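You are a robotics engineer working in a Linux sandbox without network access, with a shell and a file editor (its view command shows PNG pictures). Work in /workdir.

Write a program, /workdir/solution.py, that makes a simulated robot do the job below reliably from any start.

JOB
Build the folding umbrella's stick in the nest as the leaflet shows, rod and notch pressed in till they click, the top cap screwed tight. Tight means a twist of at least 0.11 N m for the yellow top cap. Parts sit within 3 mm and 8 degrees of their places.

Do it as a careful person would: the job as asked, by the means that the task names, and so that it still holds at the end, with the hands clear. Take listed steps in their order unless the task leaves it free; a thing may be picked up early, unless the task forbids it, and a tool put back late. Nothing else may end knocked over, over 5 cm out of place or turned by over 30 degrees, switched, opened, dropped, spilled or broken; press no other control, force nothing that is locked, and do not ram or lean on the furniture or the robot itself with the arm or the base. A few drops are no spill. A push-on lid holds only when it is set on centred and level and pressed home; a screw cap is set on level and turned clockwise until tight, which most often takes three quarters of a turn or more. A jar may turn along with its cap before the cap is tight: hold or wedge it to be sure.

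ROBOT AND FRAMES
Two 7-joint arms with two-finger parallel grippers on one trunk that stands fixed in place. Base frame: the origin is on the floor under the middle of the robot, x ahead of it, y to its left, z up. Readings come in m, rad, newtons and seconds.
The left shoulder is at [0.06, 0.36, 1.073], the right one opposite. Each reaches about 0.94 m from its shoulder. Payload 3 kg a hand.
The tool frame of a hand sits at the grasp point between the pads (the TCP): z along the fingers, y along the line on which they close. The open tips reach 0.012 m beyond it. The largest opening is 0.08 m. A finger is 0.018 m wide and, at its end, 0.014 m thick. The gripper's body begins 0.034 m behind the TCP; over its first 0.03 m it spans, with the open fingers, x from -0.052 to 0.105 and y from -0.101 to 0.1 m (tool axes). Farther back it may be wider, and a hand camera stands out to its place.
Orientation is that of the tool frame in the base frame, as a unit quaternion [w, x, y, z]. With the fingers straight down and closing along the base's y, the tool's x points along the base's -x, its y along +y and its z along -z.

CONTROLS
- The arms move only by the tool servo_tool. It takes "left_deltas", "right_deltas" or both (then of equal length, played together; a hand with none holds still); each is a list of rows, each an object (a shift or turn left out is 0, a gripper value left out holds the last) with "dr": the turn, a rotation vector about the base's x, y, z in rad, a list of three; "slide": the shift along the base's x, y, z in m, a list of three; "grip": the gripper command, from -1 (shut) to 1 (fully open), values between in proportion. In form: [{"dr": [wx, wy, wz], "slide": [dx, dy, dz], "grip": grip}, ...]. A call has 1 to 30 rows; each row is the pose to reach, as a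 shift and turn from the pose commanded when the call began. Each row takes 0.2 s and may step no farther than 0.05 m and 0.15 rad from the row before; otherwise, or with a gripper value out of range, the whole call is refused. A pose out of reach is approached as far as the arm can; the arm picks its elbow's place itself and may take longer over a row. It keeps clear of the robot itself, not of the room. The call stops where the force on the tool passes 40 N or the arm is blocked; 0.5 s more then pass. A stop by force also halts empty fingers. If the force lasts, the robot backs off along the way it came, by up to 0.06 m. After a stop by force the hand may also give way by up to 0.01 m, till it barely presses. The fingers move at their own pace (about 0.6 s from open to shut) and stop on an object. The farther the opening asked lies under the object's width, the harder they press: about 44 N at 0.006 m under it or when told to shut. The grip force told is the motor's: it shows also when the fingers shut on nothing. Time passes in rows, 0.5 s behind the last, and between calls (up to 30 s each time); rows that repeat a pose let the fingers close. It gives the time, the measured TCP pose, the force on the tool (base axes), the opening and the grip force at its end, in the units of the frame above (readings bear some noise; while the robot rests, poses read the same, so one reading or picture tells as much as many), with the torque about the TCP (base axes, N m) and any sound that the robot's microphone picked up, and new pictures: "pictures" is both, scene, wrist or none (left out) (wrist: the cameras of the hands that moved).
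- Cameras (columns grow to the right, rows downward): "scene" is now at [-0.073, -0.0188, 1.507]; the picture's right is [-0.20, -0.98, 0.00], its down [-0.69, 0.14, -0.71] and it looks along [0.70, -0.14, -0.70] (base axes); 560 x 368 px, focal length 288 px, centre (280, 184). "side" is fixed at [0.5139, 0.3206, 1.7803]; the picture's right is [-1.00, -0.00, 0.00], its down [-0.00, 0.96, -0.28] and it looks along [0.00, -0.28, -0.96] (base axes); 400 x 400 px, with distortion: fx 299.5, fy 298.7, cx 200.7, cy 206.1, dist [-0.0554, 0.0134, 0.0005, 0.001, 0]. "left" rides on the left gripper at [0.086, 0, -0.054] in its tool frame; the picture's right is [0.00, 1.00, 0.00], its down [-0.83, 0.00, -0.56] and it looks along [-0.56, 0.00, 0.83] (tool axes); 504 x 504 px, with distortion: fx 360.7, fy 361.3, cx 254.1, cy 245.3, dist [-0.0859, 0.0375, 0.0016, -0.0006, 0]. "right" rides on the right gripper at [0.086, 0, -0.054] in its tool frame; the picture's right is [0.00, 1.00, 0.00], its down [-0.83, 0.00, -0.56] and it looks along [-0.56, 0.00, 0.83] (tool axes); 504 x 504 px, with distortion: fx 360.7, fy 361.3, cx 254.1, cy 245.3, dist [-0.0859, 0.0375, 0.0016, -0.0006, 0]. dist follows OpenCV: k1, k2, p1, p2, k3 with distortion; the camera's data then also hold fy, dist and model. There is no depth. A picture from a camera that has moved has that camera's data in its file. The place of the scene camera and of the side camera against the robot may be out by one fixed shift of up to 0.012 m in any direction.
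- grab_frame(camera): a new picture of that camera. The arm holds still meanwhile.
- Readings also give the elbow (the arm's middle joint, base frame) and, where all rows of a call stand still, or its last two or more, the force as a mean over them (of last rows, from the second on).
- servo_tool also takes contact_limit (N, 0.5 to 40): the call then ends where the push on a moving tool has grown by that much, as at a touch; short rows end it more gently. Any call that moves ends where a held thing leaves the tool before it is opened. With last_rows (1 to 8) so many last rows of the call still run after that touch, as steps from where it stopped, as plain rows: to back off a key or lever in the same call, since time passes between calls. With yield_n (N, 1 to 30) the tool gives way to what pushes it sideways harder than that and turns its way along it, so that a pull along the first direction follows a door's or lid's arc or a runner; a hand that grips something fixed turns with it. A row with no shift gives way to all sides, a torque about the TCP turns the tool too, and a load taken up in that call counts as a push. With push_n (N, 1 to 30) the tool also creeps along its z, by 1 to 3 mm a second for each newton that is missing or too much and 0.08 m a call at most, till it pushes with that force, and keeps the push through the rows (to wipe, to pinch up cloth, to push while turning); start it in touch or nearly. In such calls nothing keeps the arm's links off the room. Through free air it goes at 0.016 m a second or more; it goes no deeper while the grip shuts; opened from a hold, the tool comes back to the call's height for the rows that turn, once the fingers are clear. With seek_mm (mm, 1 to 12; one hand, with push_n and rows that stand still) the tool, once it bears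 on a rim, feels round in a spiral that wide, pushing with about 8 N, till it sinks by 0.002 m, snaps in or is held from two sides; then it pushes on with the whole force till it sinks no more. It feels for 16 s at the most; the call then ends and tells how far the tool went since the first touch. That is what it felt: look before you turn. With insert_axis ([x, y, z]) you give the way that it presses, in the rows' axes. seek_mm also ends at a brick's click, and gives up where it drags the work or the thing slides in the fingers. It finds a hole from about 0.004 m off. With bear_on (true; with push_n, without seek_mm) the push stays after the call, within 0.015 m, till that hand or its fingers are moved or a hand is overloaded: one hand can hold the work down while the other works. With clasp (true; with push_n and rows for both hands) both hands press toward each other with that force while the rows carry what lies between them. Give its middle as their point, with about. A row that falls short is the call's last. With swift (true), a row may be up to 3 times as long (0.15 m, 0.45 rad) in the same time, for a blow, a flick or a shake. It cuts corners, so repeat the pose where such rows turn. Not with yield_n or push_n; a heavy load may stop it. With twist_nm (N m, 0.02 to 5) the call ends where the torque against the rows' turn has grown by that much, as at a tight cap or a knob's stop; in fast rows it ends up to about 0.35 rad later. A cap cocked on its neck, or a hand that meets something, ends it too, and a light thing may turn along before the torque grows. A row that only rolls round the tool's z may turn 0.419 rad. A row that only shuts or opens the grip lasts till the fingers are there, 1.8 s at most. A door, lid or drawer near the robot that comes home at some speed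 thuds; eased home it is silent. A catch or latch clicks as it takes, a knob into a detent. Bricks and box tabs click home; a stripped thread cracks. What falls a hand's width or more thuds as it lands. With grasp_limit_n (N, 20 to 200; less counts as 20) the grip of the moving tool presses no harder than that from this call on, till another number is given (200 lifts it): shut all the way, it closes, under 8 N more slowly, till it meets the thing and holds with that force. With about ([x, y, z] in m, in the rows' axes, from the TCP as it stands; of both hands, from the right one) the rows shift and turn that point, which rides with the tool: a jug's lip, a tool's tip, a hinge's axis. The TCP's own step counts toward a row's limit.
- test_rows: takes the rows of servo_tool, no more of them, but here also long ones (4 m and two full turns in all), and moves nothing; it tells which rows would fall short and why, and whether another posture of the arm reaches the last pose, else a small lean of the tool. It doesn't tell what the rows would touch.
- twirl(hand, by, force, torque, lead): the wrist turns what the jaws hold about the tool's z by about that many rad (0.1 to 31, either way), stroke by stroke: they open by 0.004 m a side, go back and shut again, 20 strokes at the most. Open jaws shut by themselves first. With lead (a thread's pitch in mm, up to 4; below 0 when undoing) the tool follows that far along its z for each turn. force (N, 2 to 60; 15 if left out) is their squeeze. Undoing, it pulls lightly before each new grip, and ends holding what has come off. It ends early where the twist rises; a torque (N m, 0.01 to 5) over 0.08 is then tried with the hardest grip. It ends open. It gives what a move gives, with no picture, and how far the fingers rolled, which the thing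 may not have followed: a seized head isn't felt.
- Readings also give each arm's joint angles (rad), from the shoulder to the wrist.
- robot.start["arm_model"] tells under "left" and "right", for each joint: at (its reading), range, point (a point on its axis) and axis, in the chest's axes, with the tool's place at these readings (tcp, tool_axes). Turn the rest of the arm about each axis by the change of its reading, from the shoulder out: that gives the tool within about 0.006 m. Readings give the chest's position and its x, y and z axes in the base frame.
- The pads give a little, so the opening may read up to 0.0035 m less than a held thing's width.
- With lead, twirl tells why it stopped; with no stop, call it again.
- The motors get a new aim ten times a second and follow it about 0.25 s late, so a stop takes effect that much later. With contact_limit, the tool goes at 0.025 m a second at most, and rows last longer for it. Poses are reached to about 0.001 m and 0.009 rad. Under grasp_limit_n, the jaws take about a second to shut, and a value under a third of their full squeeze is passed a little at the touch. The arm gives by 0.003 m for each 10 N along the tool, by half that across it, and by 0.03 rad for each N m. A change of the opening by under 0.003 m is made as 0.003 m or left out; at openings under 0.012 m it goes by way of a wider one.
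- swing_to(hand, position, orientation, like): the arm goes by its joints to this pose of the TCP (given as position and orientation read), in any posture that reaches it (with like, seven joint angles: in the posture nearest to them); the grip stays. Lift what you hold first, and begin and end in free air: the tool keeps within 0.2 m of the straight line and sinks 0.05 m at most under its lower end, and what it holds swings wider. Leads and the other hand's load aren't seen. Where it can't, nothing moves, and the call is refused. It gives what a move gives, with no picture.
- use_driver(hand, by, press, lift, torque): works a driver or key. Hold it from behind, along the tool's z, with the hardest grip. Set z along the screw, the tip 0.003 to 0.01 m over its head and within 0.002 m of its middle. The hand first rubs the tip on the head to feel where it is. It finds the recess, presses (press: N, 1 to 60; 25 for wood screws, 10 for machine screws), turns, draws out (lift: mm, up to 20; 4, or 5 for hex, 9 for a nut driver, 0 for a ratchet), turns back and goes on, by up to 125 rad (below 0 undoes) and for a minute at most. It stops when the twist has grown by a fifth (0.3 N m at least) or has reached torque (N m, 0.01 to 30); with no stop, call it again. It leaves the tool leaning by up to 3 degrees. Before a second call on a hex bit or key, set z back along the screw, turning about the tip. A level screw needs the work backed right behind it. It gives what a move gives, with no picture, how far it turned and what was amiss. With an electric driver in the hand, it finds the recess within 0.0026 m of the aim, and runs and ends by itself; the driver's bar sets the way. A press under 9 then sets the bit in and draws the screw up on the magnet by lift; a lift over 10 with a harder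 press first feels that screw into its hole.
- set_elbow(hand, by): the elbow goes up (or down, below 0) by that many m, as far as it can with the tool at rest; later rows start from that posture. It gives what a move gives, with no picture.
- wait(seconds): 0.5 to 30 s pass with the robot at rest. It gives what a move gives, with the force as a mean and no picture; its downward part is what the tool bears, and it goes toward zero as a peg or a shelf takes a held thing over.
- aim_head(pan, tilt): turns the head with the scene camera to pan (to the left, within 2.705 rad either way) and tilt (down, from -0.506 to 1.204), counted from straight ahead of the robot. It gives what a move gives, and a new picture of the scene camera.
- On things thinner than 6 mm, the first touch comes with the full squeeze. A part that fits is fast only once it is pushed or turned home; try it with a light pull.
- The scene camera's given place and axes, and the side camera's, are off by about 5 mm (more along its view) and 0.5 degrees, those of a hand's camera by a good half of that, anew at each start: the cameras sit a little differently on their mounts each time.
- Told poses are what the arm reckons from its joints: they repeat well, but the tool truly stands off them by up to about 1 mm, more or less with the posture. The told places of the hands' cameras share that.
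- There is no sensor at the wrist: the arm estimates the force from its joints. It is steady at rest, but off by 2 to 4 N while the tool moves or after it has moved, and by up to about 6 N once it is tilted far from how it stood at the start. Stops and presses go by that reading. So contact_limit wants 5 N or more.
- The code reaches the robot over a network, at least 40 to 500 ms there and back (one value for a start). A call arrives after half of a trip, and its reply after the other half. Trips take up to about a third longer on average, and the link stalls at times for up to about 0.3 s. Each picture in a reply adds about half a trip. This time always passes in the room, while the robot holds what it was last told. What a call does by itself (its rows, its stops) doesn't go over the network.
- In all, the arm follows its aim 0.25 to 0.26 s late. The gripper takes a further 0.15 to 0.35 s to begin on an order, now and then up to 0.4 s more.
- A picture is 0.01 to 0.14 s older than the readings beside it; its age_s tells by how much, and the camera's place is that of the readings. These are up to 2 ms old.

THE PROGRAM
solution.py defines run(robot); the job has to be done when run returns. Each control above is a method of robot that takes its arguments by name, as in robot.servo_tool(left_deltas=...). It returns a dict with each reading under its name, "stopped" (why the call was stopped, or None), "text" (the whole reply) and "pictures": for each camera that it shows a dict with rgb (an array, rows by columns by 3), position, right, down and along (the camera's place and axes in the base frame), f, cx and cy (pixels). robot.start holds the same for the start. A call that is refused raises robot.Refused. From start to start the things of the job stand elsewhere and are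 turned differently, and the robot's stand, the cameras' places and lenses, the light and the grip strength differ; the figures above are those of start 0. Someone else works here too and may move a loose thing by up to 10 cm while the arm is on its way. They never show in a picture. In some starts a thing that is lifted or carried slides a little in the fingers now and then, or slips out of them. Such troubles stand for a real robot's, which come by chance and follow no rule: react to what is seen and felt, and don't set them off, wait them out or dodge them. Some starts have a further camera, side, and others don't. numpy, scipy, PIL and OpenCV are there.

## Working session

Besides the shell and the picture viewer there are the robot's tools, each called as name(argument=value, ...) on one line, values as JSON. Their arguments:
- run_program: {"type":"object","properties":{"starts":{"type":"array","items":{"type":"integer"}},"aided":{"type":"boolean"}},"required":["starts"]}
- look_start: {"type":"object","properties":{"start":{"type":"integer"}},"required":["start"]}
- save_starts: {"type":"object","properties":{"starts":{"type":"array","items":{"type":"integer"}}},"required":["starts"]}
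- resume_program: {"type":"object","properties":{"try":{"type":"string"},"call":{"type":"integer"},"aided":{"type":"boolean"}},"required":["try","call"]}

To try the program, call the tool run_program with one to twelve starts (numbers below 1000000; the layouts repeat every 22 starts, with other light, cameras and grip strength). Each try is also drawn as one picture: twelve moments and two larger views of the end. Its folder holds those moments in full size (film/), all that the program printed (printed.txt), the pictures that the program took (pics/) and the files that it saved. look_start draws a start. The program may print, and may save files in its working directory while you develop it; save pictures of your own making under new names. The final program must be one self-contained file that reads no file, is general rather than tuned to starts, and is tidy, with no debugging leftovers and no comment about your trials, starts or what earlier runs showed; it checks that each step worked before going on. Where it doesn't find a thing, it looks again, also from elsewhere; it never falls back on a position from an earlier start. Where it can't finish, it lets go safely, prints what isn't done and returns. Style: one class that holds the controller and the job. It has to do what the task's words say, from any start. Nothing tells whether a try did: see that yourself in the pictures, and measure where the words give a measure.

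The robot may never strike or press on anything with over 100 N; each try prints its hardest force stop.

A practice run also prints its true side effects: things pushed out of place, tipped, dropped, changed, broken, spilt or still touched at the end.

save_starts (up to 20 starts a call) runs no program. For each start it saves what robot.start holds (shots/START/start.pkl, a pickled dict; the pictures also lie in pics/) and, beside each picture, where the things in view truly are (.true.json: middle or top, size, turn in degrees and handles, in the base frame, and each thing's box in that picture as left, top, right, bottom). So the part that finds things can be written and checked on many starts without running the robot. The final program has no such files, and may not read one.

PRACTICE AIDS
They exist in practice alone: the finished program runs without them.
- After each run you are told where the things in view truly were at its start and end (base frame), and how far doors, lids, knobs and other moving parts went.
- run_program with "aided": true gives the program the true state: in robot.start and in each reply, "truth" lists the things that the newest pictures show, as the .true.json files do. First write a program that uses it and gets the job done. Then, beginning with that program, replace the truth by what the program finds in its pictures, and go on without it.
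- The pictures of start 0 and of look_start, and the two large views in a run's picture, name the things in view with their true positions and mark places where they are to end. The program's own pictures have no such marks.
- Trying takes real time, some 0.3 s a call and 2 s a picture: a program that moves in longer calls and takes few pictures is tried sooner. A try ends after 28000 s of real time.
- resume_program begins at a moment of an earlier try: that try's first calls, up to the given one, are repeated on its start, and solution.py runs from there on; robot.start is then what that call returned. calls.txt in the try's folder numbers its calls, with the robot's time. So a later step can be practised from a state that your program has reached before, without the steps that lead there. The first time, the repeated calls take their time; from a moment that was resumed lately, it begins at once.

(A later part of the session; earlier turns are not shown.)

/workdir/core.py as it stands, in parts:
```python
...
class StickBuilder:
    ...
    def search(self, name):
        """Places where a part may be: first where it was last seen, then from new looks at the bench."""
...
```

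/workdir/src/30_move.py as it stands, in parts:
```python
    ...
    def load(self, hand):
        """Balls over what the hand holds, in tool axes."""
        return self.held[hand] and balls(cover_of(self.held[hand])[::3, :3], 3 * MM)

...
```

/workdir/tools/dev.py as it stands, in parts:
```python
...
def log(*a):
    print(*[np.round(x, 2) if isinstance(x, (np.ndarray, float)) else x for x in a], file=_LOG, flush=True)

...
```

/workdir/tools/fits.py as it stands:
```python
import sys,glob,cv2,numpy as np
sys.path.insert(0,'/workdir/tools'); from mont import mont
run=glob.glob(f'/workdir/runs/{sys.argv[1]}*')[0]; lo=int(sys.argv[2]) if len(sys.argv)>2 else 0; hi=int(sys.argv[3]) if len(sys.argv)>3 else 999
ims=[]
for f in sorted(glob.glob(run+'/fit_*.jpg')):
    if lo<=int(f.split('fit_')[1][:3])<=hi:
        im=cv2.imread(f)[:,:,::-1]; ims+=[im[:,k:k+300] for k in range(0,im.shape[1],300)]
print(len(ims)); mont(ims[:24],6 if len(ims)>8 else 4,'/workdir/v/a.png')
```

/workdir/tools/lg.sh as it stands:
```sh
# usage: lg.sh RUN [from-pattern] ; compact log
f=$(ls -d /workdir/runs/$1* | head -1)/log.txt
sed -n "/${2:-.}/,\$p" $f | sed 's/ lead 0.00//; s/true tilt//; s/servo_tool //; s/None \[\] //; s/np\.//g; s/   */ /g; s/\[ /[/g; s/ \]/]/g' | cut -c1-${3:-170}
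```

```bash
cd /workdir && for s in 5 7 12 17 19; do echo "# $s"; sh tools/lg.sh 030_start$s 'turn_tight' 200 | grep -E "q7|fit cap" | sed "s/'stopped: the twist at the wrist rose/STOP/; s/fingers //" | tail -5| cut -c1-170; done; echo; sh tools/lg.sh 030_start20 'add cap' 190 | grep -v "\. twirl left \[" | sed "s/'stopped: the twist at the wrist rose/STOP/; s/fingers //"
```

```text
# 5
391 903 ['rolled: 1.047', 'strokes: 1'] q7 0.96 T 0.1 -0.82 [('cap', 0.922, 125.0), ('not', 0.906, -6.0)]
393 913 ['rolled: 1.047', 'strokes: 1'] q7 0.95 T -0.05 -0.82 [('cap', 0.922, 65.0), ('not', 0.906, -6.0)]
395 923 ['rolled: 1.047', 'strokes: 1'] q7 0.96 T 0.0 -0.69 [('cap', 0.921, 6.0), ('not', 0.906, -11.0)]
398 928 [] q7 1.85 T 0.0 -0.57 [('cap', 0.921, 0.0), ('not', 0.906, -12.0)]
412 956 fit cap [669.15 80.41 912.17] tilt 0.0 s 0.65 err [0.15 0.41 -0.43] 0 moved [-0.38 0.59 -1.31] off [-1.21 -2.1 -0.47 0.78]
# 7
320 804 ['rolled: 1.571', 'strokes: 2'] q7 -1.84 T 0.05 -0.18 [('cap', 0.922, -81.0), ('not', 0.906, 125.0)]
322 816 ['rolled: 1.571', 'strokes: 2'] q7 -1.85 T 0.05 -0.14 [('cap', 0.922, -170.0), ('not', 0.906, 124.0)]
324 844 ['rolled: 1.571', 'strokes: 4'] q7 -1.35 T 0.11 -0.09 [('cap', 0.922, 70.0), ('not', 0.906, 117.0)]
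327 851 [] q7 -0.54 T -0.1 0.05 [('cap', 0.922, 67.0), ('not', 0.906, 112.0)]
336 866 fit cap [719.48 129.83 912.51] tilt 0.6 s 0.53 err [0.55 -0.13 -1.09] 0 moved [-0.26 0.31 -1.25] off [0.77 -0.82 -3.7 0.39]
# 12
301 825 ['rolled: 1.047', 'strokes: 1'] q7 0.84 T -0.08 0.09 [('cap', 0.922, -118.0), ('not', 0.906, 14.0)]
303 835 ['rolled: 1.047', 'strokes: 1'] q7 0.85 T -0.01 0.22 [('cap', 0.921, -178.0), ('not', 0.906, 14.0)]
305 846 ['rolled: 1.047', 'strokes: 1'] q7 0.85 T 0.03 0.24 [('cap', 0.921, 123.0), ('not', 0.906, 14.0)]
308 853 [] q7 1.74 T -0.1 0.48 [('cap', 0.921, 117.0), ('not', 0.906, 17.0)]
322 880 fit cap [719.87 129.92 912.] tilt 0.1 s 0.65 err [-0.12 0.9 -0.6] 0 moved [0.57 0.74 -1.26] off [-0.18 -1.14 1.74 2.35]
# 17
338 861 ['rolled: 1.047', 'strokes: 1'] q7 0.68 T -0.05 -0.15 [('cap', 0.922, 2.0), ('not', 0.906, -164.0)]
340 871 ['rolled: 1.047', 'strokes: 1'] q7 0.68 T 0.08 -0.14 [('cap', 0.922, -58.0), ('not', 0.906, -164.0)]
342 881 ['rolled: 1.047', 'strokes: 1'] q7 0.68 T 0.06 -0.26 [('cap', 0.921, -117.0), ('not', 0.906, -164.0)]
345 888 [] q7 1.22 T -0.02 -0.04 [('cap', 0.921, -137.0), ('not', 0.906, -167.0)]
357 912 fit cap [771.47 231.31 911.51] tilt 0.2 s 0.57 err [-0.5 1.32 -1.09] 0 moved [0.52 2.42 -1.21] off [-0.83 0.52 1.2 0.46]
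# 19
320 772 ['rolled: 1.047', 'strokes: 1'] q7 1.02 T 0.04 0.35 [('cap', 0.922, -139.0), ('not', 0.906, 142.0)]
322 782 ['rolled: 1.047', 'strokes: 1'] q7 1.01 T 0.07 0.37 [('cap', 0.921, 160.0), ('not', 0.906, 142.0)]
324 792 ['rolled: 1.047', 'strokes: 1'] q7 1.02 T 0.11 0.38 [('cap', 0.921, 101.0), ('not', 0.906, 141.0)]
327 798 [] q7 1.96 T -0.04 0.46 [('cap', 0.921, 98.0), ('not', 0.906, 141.0)]
340 825 fit cap [669.82 30.27 911.8] tilt 0.4 s 0.65 err [-1.11 0.27 -0.8] 0 moved [-1.02 0.77 -1.41] off [-1.36 -1.02 0.44 1.6]

415 900 ===== add cap real 833s
427 928 inspect cap [728.56 -107.69 720.88] tilt 0.4 s 0.61 lead 0.30 err [-0.46 0.26 1.28] 0
427 928 plan right stick cost 1.48 (1.30,0.18) lean 0 foot [0. 0. 13.] to [668.91 80.38 930.79] tilt 0 3s
427 928 pick cap
427 928 reach_for cap
432 944 fit cap [727.75 -108.41 720.75] tilt 0.4 s 0.48 err [-1.27 -0.46 1.15] 0 moved [-0.81 -0.72 -0.13] off [0. 0.]
434 947 . right [727.6 -108.6 732.5] F [-0.3 1. 1.3] open 34.8
436 951 insert
439 958 . right [669. 80. 946.9] F [0.3 1.2 -0.3] open 24.2
444 969 watch ['left', 'right'] [556.9 28. 944.5]
444 969 line_up right
445 970 fit 7 [668.76 79.48 738.8] tilt 0.4 s 0.46 moved [0.6 -0.79 0.] off [0.8 -1.79 -2.48 0.56]
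445 970 fit notch [668.41 80.3 891.8] tilt 0.7 s 0.35 err [-1.49 0.46 0.79] 0 moved [-0.29 -0. 0.] off [0.8 -1.79 -2.48 0.56]
445 970 fit cap [668.78 80.54 935.37] tilt 0.1 s 0.32 err [-0.23 -1.45 0.77] 0 moved [-0.14 -0.07 -0.18] off [-0.17 -0.77 -1.93 0.07]
445 970 fit cap [668.45 80.49 935.44] tilt 0.2 s 0.34 err [-0.58 -1.5 0.84] 0 moved [-0.47 -0.11 -0.1] off [-0.19 -0.86 -2.51 0.11]
445 970 fit cap [668.15 78.06 936.26] tilt 2.3 s 0.30 err [-0.89 -3.6 1.66] 0 moved [-0.77 -2.54 0.71] off [0.75 -1.89 -2.42 0.57]
446 973 . right [668.8 80.7 939.9] F [0.5 -0.3 1.1] open 24.2
447 974 . right [668.8 80.1 936.3] F [0.4 0.8 -0.3] open 24.2
448 976 . right [668.8 80.2 929.] F [0.2 0.1 0.7] open 24.2
448 976 lower True [668.7 80.12 917.17] F [0.2 0.1 0.7] err [-0.32 -1.85 0.57] 0
448 976 let_go right
450 979 confirm
451 980 fit 7 [668.81 79.38 738.79] tilt 0.6 s 0.48 moved [0.65 -0.88 -0.] off [0.55 -1.47 -2.47 0.3]
451 980 fit cap [668.65 81.38 915.85] tilt 0.4 s 0.48 err [-0.38 0.33 -0.75] 0 moved [0.06 0.78 -1.94] off [0.46 -0.94 -2.74 0.19]
451 980 ===== screw_cap real 894s
455 997 reach_for notch
461 1008 fit notch [669.24 80.27 891.75] tilt 0.7 s 0.36 err [0.33 -0.58 0.75] 0 moved [0.83 -0.03 -0.04] off [0. 0.]
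463 1012 . right [668.2 77.1 889.] F [-0.4 -2.2 3.8] open 41.3
464 1014 turn_tight
464 1014 reach_for cap
470 1023 fit cap [669.29 79.73 917.63] tilt 0.0 s 0.48 err [0.29 -1.27 1.03] 0 moved [0.64 -1.66 -0.17] off [0. 0.]
472 1027 . left [668.6 79.8 928.] F [-1.9 -1.3 2.4] open 39.6
473 1028 TROUBLE the met something on their way to the cap 
475 1031 empty_hands
483 1048 inspect cap [669.04 80.86 914.93] tilt 0.4 s 0.56 lead 0.21 err [-0.01 -0.15 -1.67] 0
483 1048 ===== screw_cap real 952s
486 1061 reach_for notch
490 1068 fit notch [669.33 80.57 891.7] tilt 0.7 s 0.37 err [0.42 -0.28 0.7] 0 moved [0.09 0.3 -0.05] off [0. 0.]
492 1072 . right [668.3 77.7 889.] F [1.6 -1.7 2.3] open 40.8
493 1073 turn_tight
493 1073 reach_for cap
499 1082 fit cap [669.44 81.59 914.97] tilt 0.0 s 0.58 err [0.44 0.59 -1.63] 0 moved [0.01 1.02 0.04] off [0. 0.]
501 1086 . left [670.5 81.8 926.1] F [0.7 -0.3 2.3] open 39.6
502 1093 ['rolled: 1.047', 'strokes: 1'] q7 0.82 T -0.06 -0.05 [('cap', 0.925, -158.0), ('not', 0.906, 115.0)]
504 1103 ['rolled: 1.047', 'strokes: 1'] q7 0.86 T 0.12 0.17 [('cap', 0.925, 142.0), ('not', 0.906, 115.0)]
506 1114 ['rolled: 1.047', 'strokes: 1'] q7 0.89 T 0.04 0.21 [('cap', 0.925, 82.0), ('not', 0.906, 115.0)]
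508 1124 ['rolled: 1.047', 'strokes: 1'] q7 0.91 T 0.07 0.0 [('cap', 0.925, 22.0), ('not', 0.906, 115.0)]
510 1134 ['rolled: 1.047', 'strokes: 1'] q7 0.92 T 0.07 0.22 [('cap', 0.924, -38.0), ('not', 0.906, 115.0)]
512 1144 ['rolled: 1.047', 'strokes: 1'] q7 0.91 T 0.04 0.2 [('cap', 0.924, -98.0), ('not', 0.906, 115.0)]
514 1154 ['rolled: 1.047', 'strokes: 1'] q7 0.93 T -0.02 -0.02 [('cap', 0.924, -158.0), ('not', 0.906, 115.0)]
516 1164 ['rolled: 1.047', 'strokes: 1'] q7 0.92 T -0.1 0.04 [('cap', 0.924, 142.0), ('not', 0.906, 115.0)]
519 1173 . left [669.8 81.2 927.2] F [-2.4 -1. 1.6] open 24.0
519 1173 [] q7 0.92 T -0.04 -0.13 [('cap', 0.924, 82.0), ('not', 0.906, 115.0)]
523 1183 . left [669.3 81.7 927.2] F [1.1 -2.3 2.7] open 24.2
523 1183 [] q7 0.94 T 0.14 0.07 [('cap', 0.924, 21.0), ('not', 0.906, 116.0)]
527 1194 . left [669.7 81.4 927.5] F [1.6 -2.6 1.7] open 24.2
527 1194 [] q7 0.94 T -0.12 0.05 [('cap', 0.924, -39.0), ('not', 0.906, 116.0)]
531 1205 . left stopped in row 11 (left hand): the torque grew by the amount asked; the commanded pose is now the measured one [] [669.8 81. 927.2] F [-1.4 -0.4 0.6] open 24.0
531 1205 [] q7 1.01 T -0.24 0.08 [('cap', 0.923, -94.0), ('not', 0.906, 116.0)]
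542 1226 watch ['left', 'right'] [593.2 97.8 922.9]
542 1226 confirm
543 1227 fit 7 [667.54 79.77 738.78] tilt 0.5 s 0.51 moved [-0.62 -0.49 -0.01] off [-1.84 0.06 -2.23 -0.18]
543 1227 fit cap [668.6 81.15 913.85] tilt 0.3 s 0.53 err [-1.36 0.16 -0.75] 0 moved [-0.91 0.28 0.05] off [-1.75 0.04 -2.22 -0.12]
end ['handle', 'rod', 'silver tube', 'black tube', 'runner', 'notch', 'rosette', 'cap'] real 1169s
```

```bash
cd /workdir && sh tools/lg.sh 030_start20 'add rod' 170 | sed '/add silver/,$d' | grep -v "fit [0-9] " | head -130; python3 tools/fits.py 030_start19 339 341
```

```text
 57 132 ===== add rod real 142s
 57 132 plan left stick cost 0.32 (0.19,0.14) lean 0 foot [0. 0. 95.5] to [668.7 79.72 858.29] tilt 0 1s
 57 132 pick rod
 62 144 reach_for rod
 69 160 fit rod [677.96 -60.19 732.78] tilt 0.0 s 0.43 err [-2.04 -0.19 0.78] 0 moved [-1.65 -0.53 -0.01] off [0. 0.]
 71 164 . left [678.1 -60.3 828.3] F [-2.5 0.2 4.1] open 16.8
 73 168 insert
 75 172 . left stopped in row 3 (left hand): the force on the tool changed by as much as was asked; the commanded pose now lies on the row's line, as far along as the too
 79 181 watch ['left', 'right'] [562.4 32.4 831.6]
 79 181 line_up left
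 80 182 fit handle [668.59 79.71 738.8] tilt 0.4 s 0.60 err [-1.28 0.64 0.8] 0 moved [-0.1 -0.01 0.] off [0.17 0.08 0.65 -1.22]
 80 182 fit rod [668.88 79.77 799.13] tilt 0.1 s 0.62 err [-1.17 0.72 15.13] 0 moved [0.35 -0.29 0.05] off [-0.3 0.07 0.67 -1.34]
 80 182 fit rod [668.74 79.55 799.44] tilt 0.1 s 0.62 err [-1.18 0.62 15.44] 0 moved [0.21 -0.5 0.35] off [-0.02 0.07 0.66 -1.23]
 80 182 fit rod [668.61 79.48 793.39] tilt 0.2 s 0.63 err [-1.25 0.57 9.39] 0 moved [0.08 -0.57 -5.7] off [0.14 0.05 0.65 -1.24]
 81 185 . left [668.6 79.6 887.9] F [-1.9 -0.3 4.3] open 6.5
 82 186 . left [668.6 79.5 882.5] F [-2.2 0.9 2.6] open 6.5
 83 188 . left stopped in row 4 (left hand): the force on the tool changed by as much as was asked; the commanded pose now lies on the row's line, as far along as the too
 83 188 lower False [669.08 79.37 778.33] F [-3.2 -0.4 3.7] err [-0.97 0.32 15.33] 0
 90 204 watch ['left', 'right'] [625.5 -82.6 857.1]
 90 204 line_up left
 91 205 fit handle [668.77 79.43 738.8] tilt 0.4 s 0.57 err [-1.08 0.39 0.8] 0 moved [0.18 -0.28 0.] off [-0.63 -0.09 -2.2 -0.65]
 91 205 fit rod [668.67 79.63 798.65] tilt 0.3 s 0.54 err [-1.11 0.46 14.65] 0 moved [-0.11 0.06 0.22] off [-0.44 -0.06 -2.35 -0.65]
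 91 205 fit rod [668.72 79.62 798.64] tilt 0.4 s 0.54 err [-0.95 0.45 14.64] 0 moved [-0.06 0.05 0.21] off [-0.58 -0.08 -2.24 -0.64]
 91 205 fit rod [668.72 79.63 798.63] tilt 0.4 s 0.54 err [-0.92 0.46 14.63] 0 moved [-0.06 0.06 0.19] off [-0.63 -0.09 -2.22 -0.65]
 92 207 . left [668.5 78.7 887.1] F [-3.9 -0.6 4.8] open 6.5
 93 208 . left [669.3 79.7 882.8] F [-2.9 0.5 2.2] open 6.5
 94 210 . left stopped in row 4 (left hand): the force on the tool changed by as much as was asked; the commanded pose now lies on the row's line, as far along as the too
 94 210 lower False [669.27 79.43 778.55] F [-0.3 0.5 3.4] err [-1.51 0.26 15.55] 0
 95 212 . left [670.4 80.3 887.] F [-3.2 -0.9 2.1] open 6.5
 96 213 . left [670. 80.2 882.5] F [-1.1 -1.1 3.5] open 6.5
 97 214 . left stopped in row 4 (left hand): the force on the tool changed by as much as was asked; the commanded pose now lies on the row's line, as far along as the too
 97 214 lower False [670.52 80.05 778.55] F [-1.9 -0.5 3.7] err [-0.23 -0.01 15.55] 0
 98 216 . left [668.8 81. 886.6] F [-2.2 -0.7 0.] open 6.5
 99 217 . left [668.9 81. 883.] F [-2.6 -0.1 2.4] open 6.5
100 219 . left stopped in row 4 (left hand): the force on the tool changed by as much as was asked; the commanded pose now lies on the row's line, as far along as the too
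100 219 lower False [669.91 81. 778.55] F [-2.5 -3.4 4.1] err [0.04 -0.03 15.55] 0
101 220 . left [666.6 80.2 886.9] F [-2.8 -0.5 1.6] open 6.5
102 222 . left [667.8 80.4 883.1] F [-0.5 -1.4 2.8] open 6.5
103 223 . left stopped in row 4 (left hand): the force on the tool changed by as much as was asked; the commanded pose now lies on the row's line, as far along as the too
103 223 lower False [668.27 80.13 778.35] F [-1.8 -1.3 2.9] err [-0.51 -0.04 15.35] 0
104 225 . left [667.1 79.3 887.3] F [-2.6 0.7 -0.8] open 6.5
105 226 . left [667.2 78.1 882.1] F [-1.9 -0.9 3.3] open 6.5
106 228 . left stopped in row 5 (left hand): the force on the tool changed by as much as was asked; the commanded pose now lies on the row's line, as far along as the too
106 228 lower False [668.54 78.43 778.45] F [-0.9 -1.1 1.7] err [-0.47 -0.68 15.45] 1
107 229 . left [667.4 77.2 887.] F [-1.8 -1.3 0.4] open 6.5
108 230 . left [669.1 78.1 882.2] F [-2.4 0. 3.8] open 6.5
109 232 . left stopped in row 5 (left hand): the force on the tool changed by as much as was asked; the commanded pose now lies on the row's line, as far along as the too
109 232 lower False [670.66 77.58 778.25] F [-0.6 1.2 2.3] err [-0.24 -0.56 15.25] 2
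110 234 . left [669.4 78.5 886.8] F [-2.3 -0.3 -0.6] open 6.5
111 235 . left [669.7 79.6 882.3] F [-1.5 0.4 3.1] open 6.5
112 237 . left stopped in row 4 (left hand): the force on the tool changed by as much as was asked; the commanded pose now lies on the row's line, as far along as the too
112 237 lower False [670.41 79. 778.35] F [-4.1 0.3 4.2] err [0.54 -1.03 15.35] 1
118 248 watch ['left', 'right'] [739.4 -3.2 850.7]
118 248 line_up left
119 250 fit handle [668.3 80.09 738.8] tilt 0.2 s 0.55 err [-0.62 0.07 0.8] 0 moved [-0.47 0.66 0.] off [-0.16 -0.22 1.32 -1.22]
119 250 fit rod [668.73 79.65 798.65] tilt 1.0 s 0.56 err [-0.41 0.1 15.64] 2 moved [-1.14 0.62 0.1] off [-0.24 -0.27 1.58 -0.71]
119 250 fit rod [668.29 79.82 798.76] tilt 1.3 s 0.56 err [-0.57 0.1 15.74] 2 moved [-1.58 0.79 0.2] off [-0.06 -0.23 1.56 -0.83]
119 250 fit rod [669.2 79.28 797.4] tilt 1.7 s 0.56 err [0.74 -0.67 14.37] 2 moved [-0.67 0.25 -1.15] off [-0. -0.23 1.56 -0.91]
121 253 fit handle [668.27 80.05 738.8] tilt 0.1 s 0.56 err [-0.68 0.06 0.8] 0 moved [-0.03 -0.04 0.] off [-0.47 -0.56 1.38 -1.37]
121 253 fit rod [667.78 80.26 798.56] tilt 0.5 s 0.56 err [-0.7 0.15 14.56] 1 moved [-0.65 0.39 -0.28] off [-0.29 -0.59 1.65 -0.94]
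121 253 fit rod [665.04 81.85 798.13] tilt 2.7 s 0.57 err [-1.46 0.53 14.07] 1 moved [-3.38 1.98 -0.71] off [-0.25 -0.56 1.65 -0.98]
121 253 fit rod [665.02 81.86 797.82] tilt 3.3 s 0.58 err [-0.97 0.25 13.72] 1 moved [-3.41 2. -1.02] off [-0.23 -0.56 1.62 -0.96]
122 255 . left [668.7 80.1 887.5] F [-1.4 -2. 1.9] open 6.5
123 256 . left [668.6 79.9 882.9] F [-1.5 -1.5 3.1] open 6.5
124 258 . left stopped in row 4 (left hand): the force on the tool changed by as much as was asked; the commanded pose now lies on the row's line, as far along as the too
124 258 lower False [668.58 79.86 778.16] F [-2. -0.5 3.6] err [-0.9 -0.25 15.16] 1
125 260 . left [670.1 82.1 887.] F [-3.4 -0.3 0.1] open 6.5
126 261 . left [670.1 82. 882.7] F [-1.3 -1.1 4.2] open 6.5
127 263 . left stopped in row 5 (left hand): the force on the tool changed by as much as was asked; the commanded pose now lies on the row's line, as far along as the too
127 263 lower False [670. 81.38 778.06] F [-3.7 -0.4 5.5] err [-0.69 0.45 15.06] 1
128 264 . left [667.2 83.1 887.2] F [-1.9 0.3 0.7] open 6.5
129 265 . left [667. 81.7 882.9] F [-2. 0.9 2.8] open 6.5
130 267 . left stopped in row 5 (left hand): the force on the tool changed by as much as was asked; the commanded pose now lies on the row's line, as far along as the too
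130 267 lower False [667.86 80.91 778.06] F [-1.5 -0.3 3.8] err [-0.74 -0.16 15.06] 0
131 269 . left [666.2 81.6 886.7] F [-1.3 0.1 1.9] open 6.5
132 270 . left [666.4 80.2 883.1] F [-0.7 0.8 3.5] open 6.5
133 272 . left stopped in row 5 (left hand): the force on the tool changed by as much as was asked; the commanded pose now lies on the row's line, as far along as the too
133 272 lower False [666.96 79.71 778.06] F [-1.6 -1. 5.3] err [-1.64 0.64 15.06] 0
134 273 . left [666.3 78.2 887.] F [-2.1 0. 1.5] open 6.5
135 274 . left [668.4 78. 883.1] F [-3.2 -0.5 2.8] open 6.5
136 276 . left stopped in row 5 (left hand): the force on the tool changed by as much as was asked; the commanded pose now lies on the row's line, as far along as the too
136 276 lower False [668.71 78.4 777.76] F [-1.8 -0.1 2.1] err [-0.92 0.2 14.76] 1
137 278 . left [668.9 78.4 887.3] F [-2.3 0.6 0.2] open 6.5
138 279 . left [669.9 78.2 882.8] F [-2.3 0.4 2.3] open 6.5
139 281 . left stopped in row 4 (left hand): the force on the tool changed by as much as was asked; the commanded pose now lies on the row's line, as far along as the too
139 281 lower False [669.58 78.26 777.96] F [-3.6 -0.8 4.] err [-0.9 0.15 14.96] 1
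140 282 . left [670.9 79.5 887.2] F [-1.6 -0.5 1.1] open 6.5
141 284 . left [671.1 80.5 883.1] F [-1.7 -0.5 2.2] open 6.5
142 285 . left stopped in row 4 (left hand): the force on the tool changed by as much as was asked; the commanded pose now lies on the row's line, as far along as the too
142 285 lower False [670.58 80.16 777.86] F [-0.7 0.2 2.3] err [-0.9 0.05 14.86] 1
143 287 TROUBLE the rod does not go into its place 
143 287 empty_hands
143 287 set_aside left
147 295 put_down
150 303 . left stopped in row 10 (left hand): the force on the tool changed by as much as was asked; the commanded pose now lies on the row's line, as far along as the to
150 303 let_go left
163 326 inspect None
163 326 overview_again
181 363 candidates rod [664.45 -12.23 724.29] tilt 90.0 s 0.58 lead 1.00 err [-1.11 -4.29 0.29] 90 rod [679.81 -59.99 732.79] tilt 0.0 s 0.00 err [66.81 -80.99 68.79] tru
192 410 inspect rod [557.79 48.08 724.29] tilt 90.0 s 0.45 lead 1.00 err [-2.7 -1.94 0.29] 90
192 410 plan right stick cost 2.84 (0.26,0.23) lean -90 foot [92. 0. 9.5] to [665.91 70.89 854.79] tilt 0 1s
192 410 pick rod
196 420 reach_for rod
200 428 fit rod [557.72 48.47 724.3] tilt 90.0 s 0.31 err [-2.77 -1.55 0.3] 90 moved [-0.07 0.4 0.01] off [0. 0.]
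202 432 . right [582.2 35.1 732.4] F [0.9 0.1 2.] open 17.3
204 435 . right stopped in row 5 (right hand): the held thing left the tool; the commanded pose is now the measured one [] [582.2 34.5 774.5] F [0.6 -0.2 -0.9] open 0.0
204 435 TROUBLE the rod is no longer in the right hand 
204 435 empty_hands
204 435 let_go right
206 438 overview_again
226 477 candidates rod [661.54 -11.38 724.29] tilt 90.0 s 0.52 lead 1.00 err [-0.68 -2.84 0.29] 90 rod [679.81 -59.81 732.79] tilt 0.0 s 0.00 err [69.81 -80.81 68.79] tru
237 523 inspect rod [660.16 -11.39 724.29] tilt 90.0 s 0.48 lead 1.00 err [-1.72 -2.26 0.29] 90
237 523 plan right stick cost 2.84 (0.26,0.23) lean -90 foot [92. 0. 9.5] to [665.91 70.89 854.79] tilt 0 2s
237 523 pick rod
241 533 reach_for rod
245 541 fit rod [659.97 -10.86 724.31] tilt 90.0 s 0.36 err [-1.91 -1.72 0.31] 90 moved [-0.19 0.54 0.02] off [0. 0.]
247 545 . right [580.9 35.4 732.4] F [1.8 0.9 0.8] open 16.6
249 549 insert
253 558 . right [665.7 72.3 890.5] F [1.2 -0.5 1.5] open 5.8
257 566 watch ['left', 'right'] [552.1 104.3 828.9]
257 566 line_up right
258 567 fit handle [669.23 80.11 738.8] tilt 0.2 s 0.57 err [-0.76 -0.8 0.8] 0 moved [0.96 0.06 0.] off [-1.27 -1.36 0. 0.]
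258 567 fit rod [668.19 80.31 798.74] tilt 0.6 s 0.67 err [-0.12 -0.24 0.73] 179 moved [0.2 -0.14 -0.07] off [-1.27 -1.12 -0.05 -0.1]
258 567 fit rod [668.25 80.17 798.52] tilt 0.6 s 0.68 err [-0.17 -0.36 0.52] 179 moved [0.26 -0.27 -0.29] off [-1.17 -1.27 0.02 -0.08]
258 567 fit rod [668.27 80.17 798.53] tilt 0.7 s 0.67 err [-0.18 -0.36 0.52] 179 moved [0.29 -0.27 -0.28] off [-1.16 -1.27 -0. -0.08]
259 570 . right [666.1 72.4 883.8] F [0.4 -0.3 0.7] open 5.8
260 571 . right [667.9 72.3 878.4] F [0.1 -0.4 0.8] open 5.8
261 573 . right [667.9 72.4 855.] F [1.1 -1.7 5.9] open 5.8
261 573 lower True [670.21 80.2 763.44] F [1.1 -1.7 5.9] err [-0.11 -0.35 0.43] 179
263 576 . right None ['heard: snap'] [668.3 74.1 853.1] F [0.8 -1.3 16.5] open 5.8
4
```

View /workdir/v/a.png

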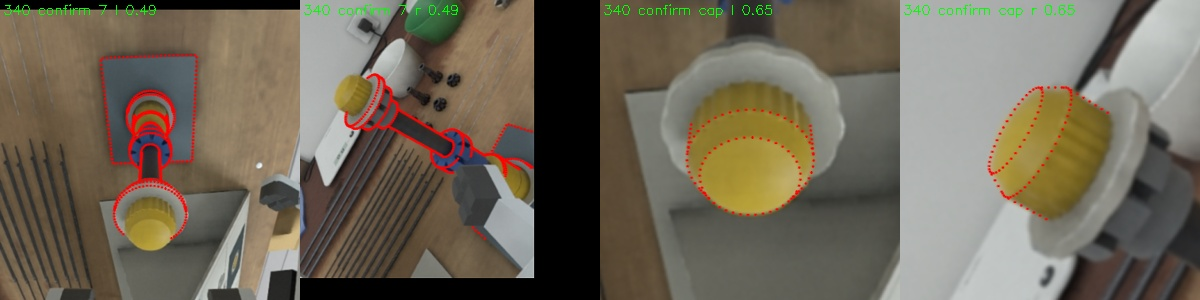

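```bash
cd /workdir && python3 - <<'E'
import glob,re
for d in sorted(glob.glob('runs/02[0-6]*')+glob.glob('runs/030*')):
    try: L=open(d+'/log.txt').read().split('\n')
    except: continue
    name=None; out=[]; conf=[]
    for i,l in enumerate(L):
        m=re.search(r'===== add (\w+)',l)
        if m: name=m[1]
        if l.rstrip().endswith('insert') and 'stopped' in L[i+1]: out.append(name+':hoverstop')
        if ' lower ' in l:
            e=re.search(r'err \[([^\]]*)\]',l)
            if e:
                v=[float(x) for x in e[1].split()]
                if abs(v[2])>2.5 or 'False' in l: out.append(f"{name}:{'F' if 'False' in l else ''}{v[2]:.0f}")
        if l.rstrip().endswith('confirm') and i+2<len(L):
            m=re.search(r'moved \[([^\]]*)\]',L[i+2]); s=re.search(r' s (\S+)',L[i+2])
            if m: conf.append(f"{name[:3]} {float(m[1].split()[2]):.1f}/{s[1][1:]}")
    print(d[5:],out[:4],' '.join(conf))
E
python3 - <<'E'
import json,glob
f=sorted(glob.glob('/workdir/shots/0/*.true.json')+glob.glob('/workdir/shots/0/pics/*.true.json'))[0]
for f in glob.glob('/workdir/shots/*/**/*.true.json',recursive=True)[:6]:
    for t in json.load(open(f)):
        if isinstance(t,dict) and 'cap' in t['name']: print(t); break
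E
```

```text
020_start0 ['handle:F2', 'rod:F1', 'silver:F1', 'black:F2'] 
020_start10 ['handle:F1'] 
020_start11 ['handle:F1', 'rod:F0', 'silver:F1', 'black:F1'] 
020_start8 ['handle:F1', 'rod:F0', 'silver:hoverstop'] 
022_start13 ['handle:F2'] 
022_start16 ['handle:F1'] 
023_start13 [] han 0.6/.58
023_start16 [] han 0.9/.60
024_start13 ['rod:4'] han 0.6/.59 rod 0.1/.77 sil -0.4/.60 bla 0.3/.62 run 0.4/.57 not -0.3/.45 ros 0.0/.70 cap -1.6/.48
024_start16 [] han 0.8/.56 rod -1.0/.63 sil 0.5/.67 bla 0.7/.66 run 0.7/.57 not 0.7/.52 ros 0.7/.68 cap -1.4/.46
025_start1 [] han 0.9/.60 rod 0.5/.67 sil 0.9/.64 bla 1.0/.60 run 0.3/.52 not 1.3/.42 ros 0.8/.66 cap -0.8/.52
025_start15 [] han 1.0/.59 rod 0.4/.67 sil 0.9/.61 bla 0.6/.57 run 0.0/.54 not 0.2/.45 ros 0.2/.52 cap -0.9/.38
025_start3 [] han 0.8/.61 rod -0.4/.57 sil 0.4/.61 bla 0.2/.60 run 0.3/.53 not 0.5/.48 ros 0.5/.63 cap -1.9/.40
025_start6 [] han 0.7/.62 rod 0.1/.70 sil 0.7/.63 bla 0.6/.59 run 0.5/.53 not -0.0/.41 ros 0.3/.58 cap -1.4/.51
026_start14 [] han 0.9/.54 rod -0.1/.70 sil 1.1/.63 bla 0.3/.53 run -0.0/.53 not 0.9/.45 ros 0.0/.55 cap -0.7/.39 cap -1.2/.53
026_start2 [] han 1.1/.59 rod -0.2/.59 sil 0.8/.60 bla 0.6/.53 run 0.8/.51 not 0.1/.45 ros 0.2/.59 cap -1.9/.46 cap -1.6/.57
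026_start4 [] han 0.8/.56 rod -0.2/.66 sil 0.7/.60 bla 0.9/.63 run 0.0/.54 not 0.7/.51 ros 0.1/.66 cap -1.4/.48 cap -1.6/.62
026_start9 [] han 1.0/.54 rod -0.1/.60 sil 1.0/.63 bla 1.1/.60 run 1.4/.55 not 0.9/.41 ros -0.5/.63 cap -1.7/.44 cap -1.2/.58
030_start12 [] han 0.3/.53 rod 0.6/.59 sil 0.5/.59 bla 0.6/.60 run 0.9/.53 not 0.4/.51 ros 0.3/.64 cap -1.4/.50 cap -1.3/.65
030_start17 [] han 1.4/.67 rod 0.3/.62 sil 0.7/.51 bla 1.6/.60 run 0.5/.52 not 1.3/.47 ros 0.9/.62 cap -0.8/.47 cap -1.2/.57
030_start19 ['handle:F1'] han 0.8/.61 rod -0.4/.71 sil 0.7/.65 bla 0.0/.60 run -0.3/.56 not 0.5/.53 ros 0.7/.62 cap -1.3/.47 cap -1.4/.65
030_start20 ['rod:hoverstop', 'rod:F15', 'rod:F16', 'rod:F16'] han 0.9/.53 rod -0.8/.67 sil -0.2/.60 bla 0.1/.53 run -0.1/.50 not 0.5/.42 ros 0.1/.67 cap -1.9/.48 cap 0.1/.53
030_start5 ['silver:12', 'notch:F2'] han 1.0/.63 rod 1.4/.73 sil 1.6/.58 bla 1.0/.57 run 0.3/.51 not 0.6/.41 ros 0.4/.54 cap -1.3/.47 cap -1.3/.65
030_start7 ['runner:4', 'notch:F1'] han 1.4/.60 rod 0.2/.52 sil 0.5/.55 bla 1.2/.60 run 0.3/.49 not 1.0/.46 ros 0.6/.64 cap -0.4/.32 cap -1.2/.53
```

```bash
cd /workdir && sh tools/lg.sh 030_start19 'add handle' 175 | sed '/add rod/,$d' | grep -v "fit [0-9] " | sed 's/the force on the tool changed.*\[\]//' | sed -n '/insert/,$p' | head -24; for s in 5 7; do echo; sh tools/lg.sh 030_start$s 'add notch' 400 | sed '/add ros/,$d' | grep -v "fit [0-9] " | sed 's/the force on the tool changed.*\[\]//' | sed -n '/insert/,$p' | cut -c1-150| head -32; done; echo; sh tools/lg.sh 030_start5 'add silver' 400 | sed '/add black/,$d' | grep -v "fit [0-9] " | sed 's/the force on the tool changed.*\[\]//' | sed -n '/insert/,$p' | cut -c1-150 | head -16;  sh tools/lg.sh 030_start7 'add runner' 400 | sed '/add notch/,$d' | grep -v "fit [0-9] " |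 sed 's/the force on the tool changed.*\[\]//' | sed -n '/insert/,$p' | cut -c1-150 | head -16
```

```text
 35 85 insert
 40 97 . right [668.3 30.7 798.9] F [0.8 -0.6 -0.1] open 31.0
 41 98 watch ['right'] [440.1 420. 1099.8]
 41 98 line_up right
 42 102 fit nest [670.18 29.3 738.21] tilt 0.5 s 0.49 moved [1.27 -0.96 0.] off [-1.35 -0.8]
 42 102 fit handle [669.71 31.61 766.05] tilt 0.5 s 0.49 err [-0.11 -0.31 1.05] 0 moved [-0.05 0.05 0.21] off [-0.8 -0.74]
 42 102 fit handle [670.29 32.2 766.11] tilt 0.8 s 0.50 err [0.6 0.3 1.1] 0 moved [0.52 0.63 0.27] off [-1.17 -0.75]
 42 102 fit handle [670.75 32.58 766.16] tilt 1.0 s 0.51 err [1.14 0.67 1.16] 0 moved [0.98 1.02 0.32] off [-1.33 -0.76]
 44 105 fit nest [670.07 29.32 738.21] tilt 0.5 s 0.51 moved [-0.12 0.02 -0.] off [0.43 -1.49]
 44 105 fit handle [669.05 30.2 765.83] tilt 0.1 s 0.47 err [-0.98 0.23 0.83] 0 moved [0.1 -0.01 0.16] off [-0.05 -1.42]
 44 105 fit handle [669.93 30.57 765.95] tilt 0.1 s 0.47 err [-0.12 0.58 0.95] 0 moved [0.98 0.37 0.28] off [0.29 -1.44]
 44 105 fit handle [670.48 30.86 766.02] tilt 0.1 s 0.47 err [0.45 0.85 1.02] 0 moved [1.53 0.65 0.35] off [0.41 -1.45]
 45 106 . right [668.1 27.6 792.] F [0.6 0. 0.] open 31.0
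 46 107 . right [668.4 28. 787.4] F [0.4 -0.7 -0.4] open 31.0
 47 109 . right stopped in row 4 (right hand): the force on the tool changed by as much as was asked; the commanded pose now lies on the row's line, as far along as the tool g
 47 109 lower False [670.13 29.52 749.04] F [0.8 -0.5 0.2] err [0.04 -0.46 1.04] 0
 49 111 watch ['right'] [440.1 420. 1099.8]
 49 111 line_up right
 50 115 fit nest [670.14 29.19 738.21] tilt 0.5 s 0.51 moved [0.08 -0.13 0.] off [0.22 -0.28]
 50 115 fit handle [670.78 29.73 765.79] tilt 0.2 s 0.48 err [-0.29 -0.25 0.79] 0 moved [0.25 0.11 -0.24] off [-0.04 -0.25]
 50 115 fit handle [671.37 29.98 765.85] tilt 0.1 s 0.47 err [0.33 0.02 0.85] 0 moved [0.84 0.36 -0.19] off [0.14 -0.24]
 50 115 fit handle [671.84 30.22 765.92] tilt 0.2 s 0.47 err [0.77 0.25 0.92] 0 moved [1.3 0.6 -0.12] off [0.21 -0.24]
 51 117 . right [668.1 28.1 791.7] F [0. 0.2 -0.2] open 31.0
 52 118 . right [668.2 27.9 787.8] F [0.3 0.1 -0.3] open 31.0

214 432 insert
217 439 . right [670.4 81.8 933.2] F [0.3 0.1 -0.6] open 29.9
220 446 watch ['left', 'right'] [583.7 228.5 973.1]
220 446 line_up right
221 447 fit black tube [669.61 81.42 791.48] tilt 0.2 s 0.55 err [-0.4 0.24 0.48] 0 moved [0.18 -0.23 0.] off [2.01 -1.38 0.34 0.4]
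221 447 fit notch [669.85 81.1 916.7] tilt 0.4 s 0.41 err [-0.16 0.98 1.7] 1 moved [-0. -0.02 1.01] off [1.29 -1.81 0.11 0.64]
221 447 fit notch [669.84 80.96 916.81] tilt 0.5 s 0.41 err [-0.18 0.83 1.81] 1 moved [-0.01 -0.16 1.12] off [1.38 -1.95 0.14 0.62]
221 447 fit notch [669.86 80.94 916.82] tilt 0.5 s 0.41 err [-0.17 0.81 1.82] 1 moved [0. -0.18 1.13] off [1.4 -1.96 0.16 0.62]
222 449 . right [670.1 81.5 925.1] F [0.3 0.5 -0.4] open 29.9
223 450 . right [669. 81.6 921.1] F [0.9 0.7 0.1] open 29.9
224 452 . right stopped in row 4 (right hand):  [669.6 81.7 910.9] F [0.9 0.7 1.5] open 29.9
224 452 lower False [669.42 81.18 894.] F [0.9 0.7 1.5] err [-0.57 1.08 2.] 1
231 468 watch ['left', 'right'] [496.7 27.9 933.7]
231 468 line_up right
232 469 fit black tube [669.13 81.33 791.48] tilt 0.2 s 0.47 err [-0.72 0.38 0.48] 0 moved [-0.48 -0.09 0.] off [2.43 0.73 -0.57 0.61]
232 469 fit notch [669.45 80.32 915.] tilt 0.4 s 0.39 err [-0.55 0.22 2.] 1 moved [0. -0.28 0.] off [3.59 -0.4 -0.9 1.07]
232 469 fit notch [669.67 80.36 914.97] tilt 0.5 s 0.39 err [-0.3 0.24 1.97] 1 moved [0.22 -0.24 -0.03] off [3.59 -0.28 -0.51 1.08]
232 469 fit notch [669.64 80.43 914.91] tilt 0.7 s 0.39 err [-0.23 0.29 1.91] 1 moved [0.19 -0.17 -0.09] off [3.56 -0.27 -0.32 1.07]
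233 472 . right [669.8 83.4 925.3] F [-0.1 1.1 -0.8] open 29.9
234 473 . right [669.7 81.9 921.6] F [0.2 1.3 -1.4] open 29.9
235 474 . right [670.3 81.9 910.4] F [-0.2 1. 4.2] open 29.9
235 474 lower True [670.17 81.09 893.5] F [-0.2 1. 4.2] err [-0.85 0.02 1.5] 1
237 477 . right None ['heard: snap'] [671.2 82.6 909.2] F [-1. 1.2 14.6] open 29.9
238 478 press True [669.9 81.06 892.5] F [0.8 2.2 4.7] err [-1.15 0.93 1.5] 0
238 478 let_go right
240 481 confirm
241 483 fit notch [669.69 81.25 892.11] tilt 0.8 s 0.41 err [-0.12 1.19 1.11] 0 moved [0.25 -0.18 0.64] off [3.06 -0.15 -0.15 1.01]

197 442 insert
200 448 . left [718.1 130.1 936.1] F [0. 0.4 -0.7] open 29.7
203 455 watch ['left', 'right'] [745.5 -39. 967.6]
203 455 line_up left
204 456 fit black tube [720.84 130.16 791.76] tilt 0.5 s 0.50 err [-0.59 0.38 0.76] 0 moved [-0.11 0.21 0.] off [0.37 -0.38 -0.4 -1.71]
204 456 fit notch [720.53 130.17 916.37] tilt 0.1 s 0.42 err [-0.49 0.18 1.37] 1 moved [-0.41 0.13 0.53] off [0.58 -0.47 -0.43 -1.34]
204 456 fit notch [720.29 130.28 916.45] tilt 0.1 s 0.43 err [-0.72 0.31 1.45] 1 moved [-0.65 0.24 0.61] off [0.46 -0.46 -0.5 -1.52]
204 456 fit notch [720.2 130.26 916.49] tilt 0.3 s 0.43 err [-0.79 0.35 1.49] 1 moved [-0.74 0.22 0.65] off [0.39 -0.49 -0.58 -1.49]
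205 458 . left [717.3 130.6 927.8] F [-0.8 -0.6 -1.5] open 29.7
206 459 . left [717.7 132.2 924.2] F [-0.9 0.2 -1.4] open 29.7
207 461 . left stopped in row 4 (left hand):  [718.5 131.6 913.9] F [-1.8 1.3 0.5] open 29.7
207 461 lower False [720.93 130.97 894.27] F [-1.8 1.3 0.5] err [-0.09 -0.02 1.27] 1
211 469 watch ['left', 'right'] [587.6 8.6 933.9]
211 469 line_up left
212 470 fit black tube [720.79 129.76 791.76] tilt 0.2 s 0.45 err [-0.22 -0.02 0.76] 0 moved [-0.05 -0.4 -0.] off [0.86 0.73 -2.69 1.63]
212 470 fit notch [720.49 131.2 914.99] tilt 0.4 s 0.46 err [-0.42 0.18 1.99] 0 moved [-0.44 0.13 -0.27] off [0.85 0.87 -3.14 1.17]
212 470 fit notch [720.26 131.26 915.05] tilt 0.5 s 0.46 err [-0.61 0.26 2.05] 0 moved [-0.67 0.19 -0.22] off [0.82 0.93 -3.2 1.33]
212 470 fit notch [720.2 131.19 915.06] tilt 0.6 s 0.46 err [-0.65 0.25 2.06] 0 moved [-0.73 0.12 -0.21] off [0.81 0.94 -3.22 1.36]
213 472 . left [718.8 130.8 928.8] F [0.4 -0.1 -0.6] open 29.7
214 473 . left [719.1 130.5 924.4] F [-1. -0.1 -0.6] open 29.7
215 475 . left [718.7 130.3 913.6] F [-1.2 -0.4 5.1] open 29.7
215 475 lower True [720.73 129.79 893.7] F [-1.2 -0.4 5.1] err [-1.21 -0.22 1.7] 1
217 478 . left None ['heard: snap'] [720.4 130.6 912.] F [-1.8 0.2 14.7] open 29.7
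218 479 press True [722.25 129.98 892.41] F [-0.9 0.4 6.2] err [-0.78 -0.02 1.41] 1
218 479 let_go left
220 483 confirm
221 484 fit notch [719.8 130.22 892.75] tilt 0.3 s 0.46 err [-0.12 0.23 1.75] 0 moved [-0.97 0.03 1.] off [0.4 -0.21 -3.15 1.3]

125 264 insert
127 268 . right [670. 80.5 976.2] F [1. 0. -1.3] open 9.5
131 276 watch ['left', 'right'] [488.6 87.1 914.2]
131 276 line_up right
132 277 fit rod [669.08 80.54 762.47] tilt 0.0 s 0.55 err [-0.95 0.55 0.47] 0 moved [-0.29 -0.21 0.] off [-2.26 0.02 -0.16 -0.65]
132 277 fit silver tube [669.4 78.79 895.78] tilt 0.5 s 0.48 err [-0.66 0.2 12.78] 0 moved [-0.45 -1.57 -0.61] off [-2.3 0.38 0.08 -0.74]
132 277 fit silver tube [669.44 78.97 893.51] tilt 0.2 s 0.52 err [-0.78 -0.04 10.51] 0 moved [-0.41 -1.39 -2.88] off [-2.43 0.17 -0.1 -0.61]
132 277 fit silver tube [669.38 78.98 892.32] tilt 0.3 s 0.53 err [-0.83 -0.16 9.32] 0 moved [-0.48 -1.38 -4.07] off [-2.27 0.06 -0.15 -0.62]
134 280 fit rod [669.2 80.52 762.47] tilt 0.1 s 0.58 err [-0.93 0.5 0.47] 0 moved [0.12 -0.02 -0.] off [-2.4 0.07 -0.51 -0.41]
134 280 fit silver tube [668.87 80.27 895.89] tilt 0.1 s 0.50 err [-1.25 0.2 11.88] 0 moved [-0.12 -0.3 -0.99] off [-2.61 0.25 -0.14 -0.45]
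134 280 fit silver tube [668.87 80.63 893.96] tilt 0.7 s 0.52 err [-1.38 0.09 9.96] 0 moved [-0.12 0.06 -2.91] off [-2.51 0.17 -0.38 -0.37]
134 280 fit silver tube [668.78 80.7 892.42] tilt 0.7 s 0.53 err [-1.43 0.08 8.41] 0 moved [-0.21 0.14 -4.45] off [-2.49 0.2 -0.49 -0.31]
135 282 . right [669.1 81.2 970.6] F [0. 2. -0.1] open 9.5
136 283 . right [669.3 81.7 966.3] F [0.7 1.8 0.4] open 9.5
137 288 . right stopped in row 20 (right hand):  [669.5 82.3 877.2] F [-0.3 1.3 -0.3] open 9.5
137 288 lower True [669.27 81.07 795.89] F [-0.3 1.3 -0.3] err [-0.85 0. 11.88] 0
166 375 insert
169 381 . left [720.5 129.5 950.5] F [0. 1.1 0.7] open 30.0
172 388 watch ['left', 'right'] [719.8 -39. 972.6]
172 388 line_up left
173 389 fit black tube [720.87 129.96 791.75] tilt 0.2 s 0.53 err [-0.28 0.11 0.75] 0 moved [0.52 -0.22 0.] off [-0.48 -0.6 -1.72 -1.17]
173 389 fit runner [720.46 129.4 917.15] tilt 0.9 s 0.60 err [-0.26 0.33 2.15] 0 moved [-0.6 0.06 1.15] off [0.09 -0.23 -0.91 -1.72]
173 389 fit runner [720.32 129.58 917.26] tilt 1.0 s 0.59 err [-0.38 0.5 2.26] 0 moved [-0.74 0.24 1.26] off [-0.29 -0.27 -1.04 -1.87]
173 389 fit runner [720.29 129.67 917.29] tilt 1.0 s 0.59 err [-0.4 0.58 2.28] 0 moved [-0.76 0.34 1.29] off [-0.47 -0.28 -1.07 -1.89]
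175 392 fit black tube [720.95 129.95 791.75] tilt 0.3 s 0.54 err [-0.27 0.2 0.75] 0 moved [0.08 -0.01 0.] off [-0.41 -0.42 -1.76 -0.97]
175 392 fit runner [719.86 130.63 915.89] tilt 0.5 s 0.60 err [-0.12 -0.23 1.88] 1 moved [-0. 0.03 -0.16] off [-0.09 -0.04 -1.11 -1.79]
175 392 fit runner [719.87 130.75 915.87] tilt 0.4 s 0.59 err [-0.1 -0.12 1.87] 1 moved [0. 0.16 -0.17] off [-0.3 -0.04 -1.08 -1.74]
175 392 fit runner [719.86 130.82 915.88] tilt 0.4 s 0.59 err [-0.1 -0.07 1.88] 1 moved [-0.01 0.23 -0.17] off [-0.42 -0.04 -1.09 -1.73]
176 395 . left [721.4 130.6 942.5] F [-1.3 -0.1 0.5] open 30.0
177 396 . left [720.2 130.8 938.1] F [-0.5 0.7 1.2] open 30.0
178 400 . left [720.6 130.8 872.4] F [0.3 -1. 0.] open 30.0
178 400 lower True [720.36 130.63 838.69] F [0.3 -1. 0.] err [0.38 -0.23 3.68] 1
```

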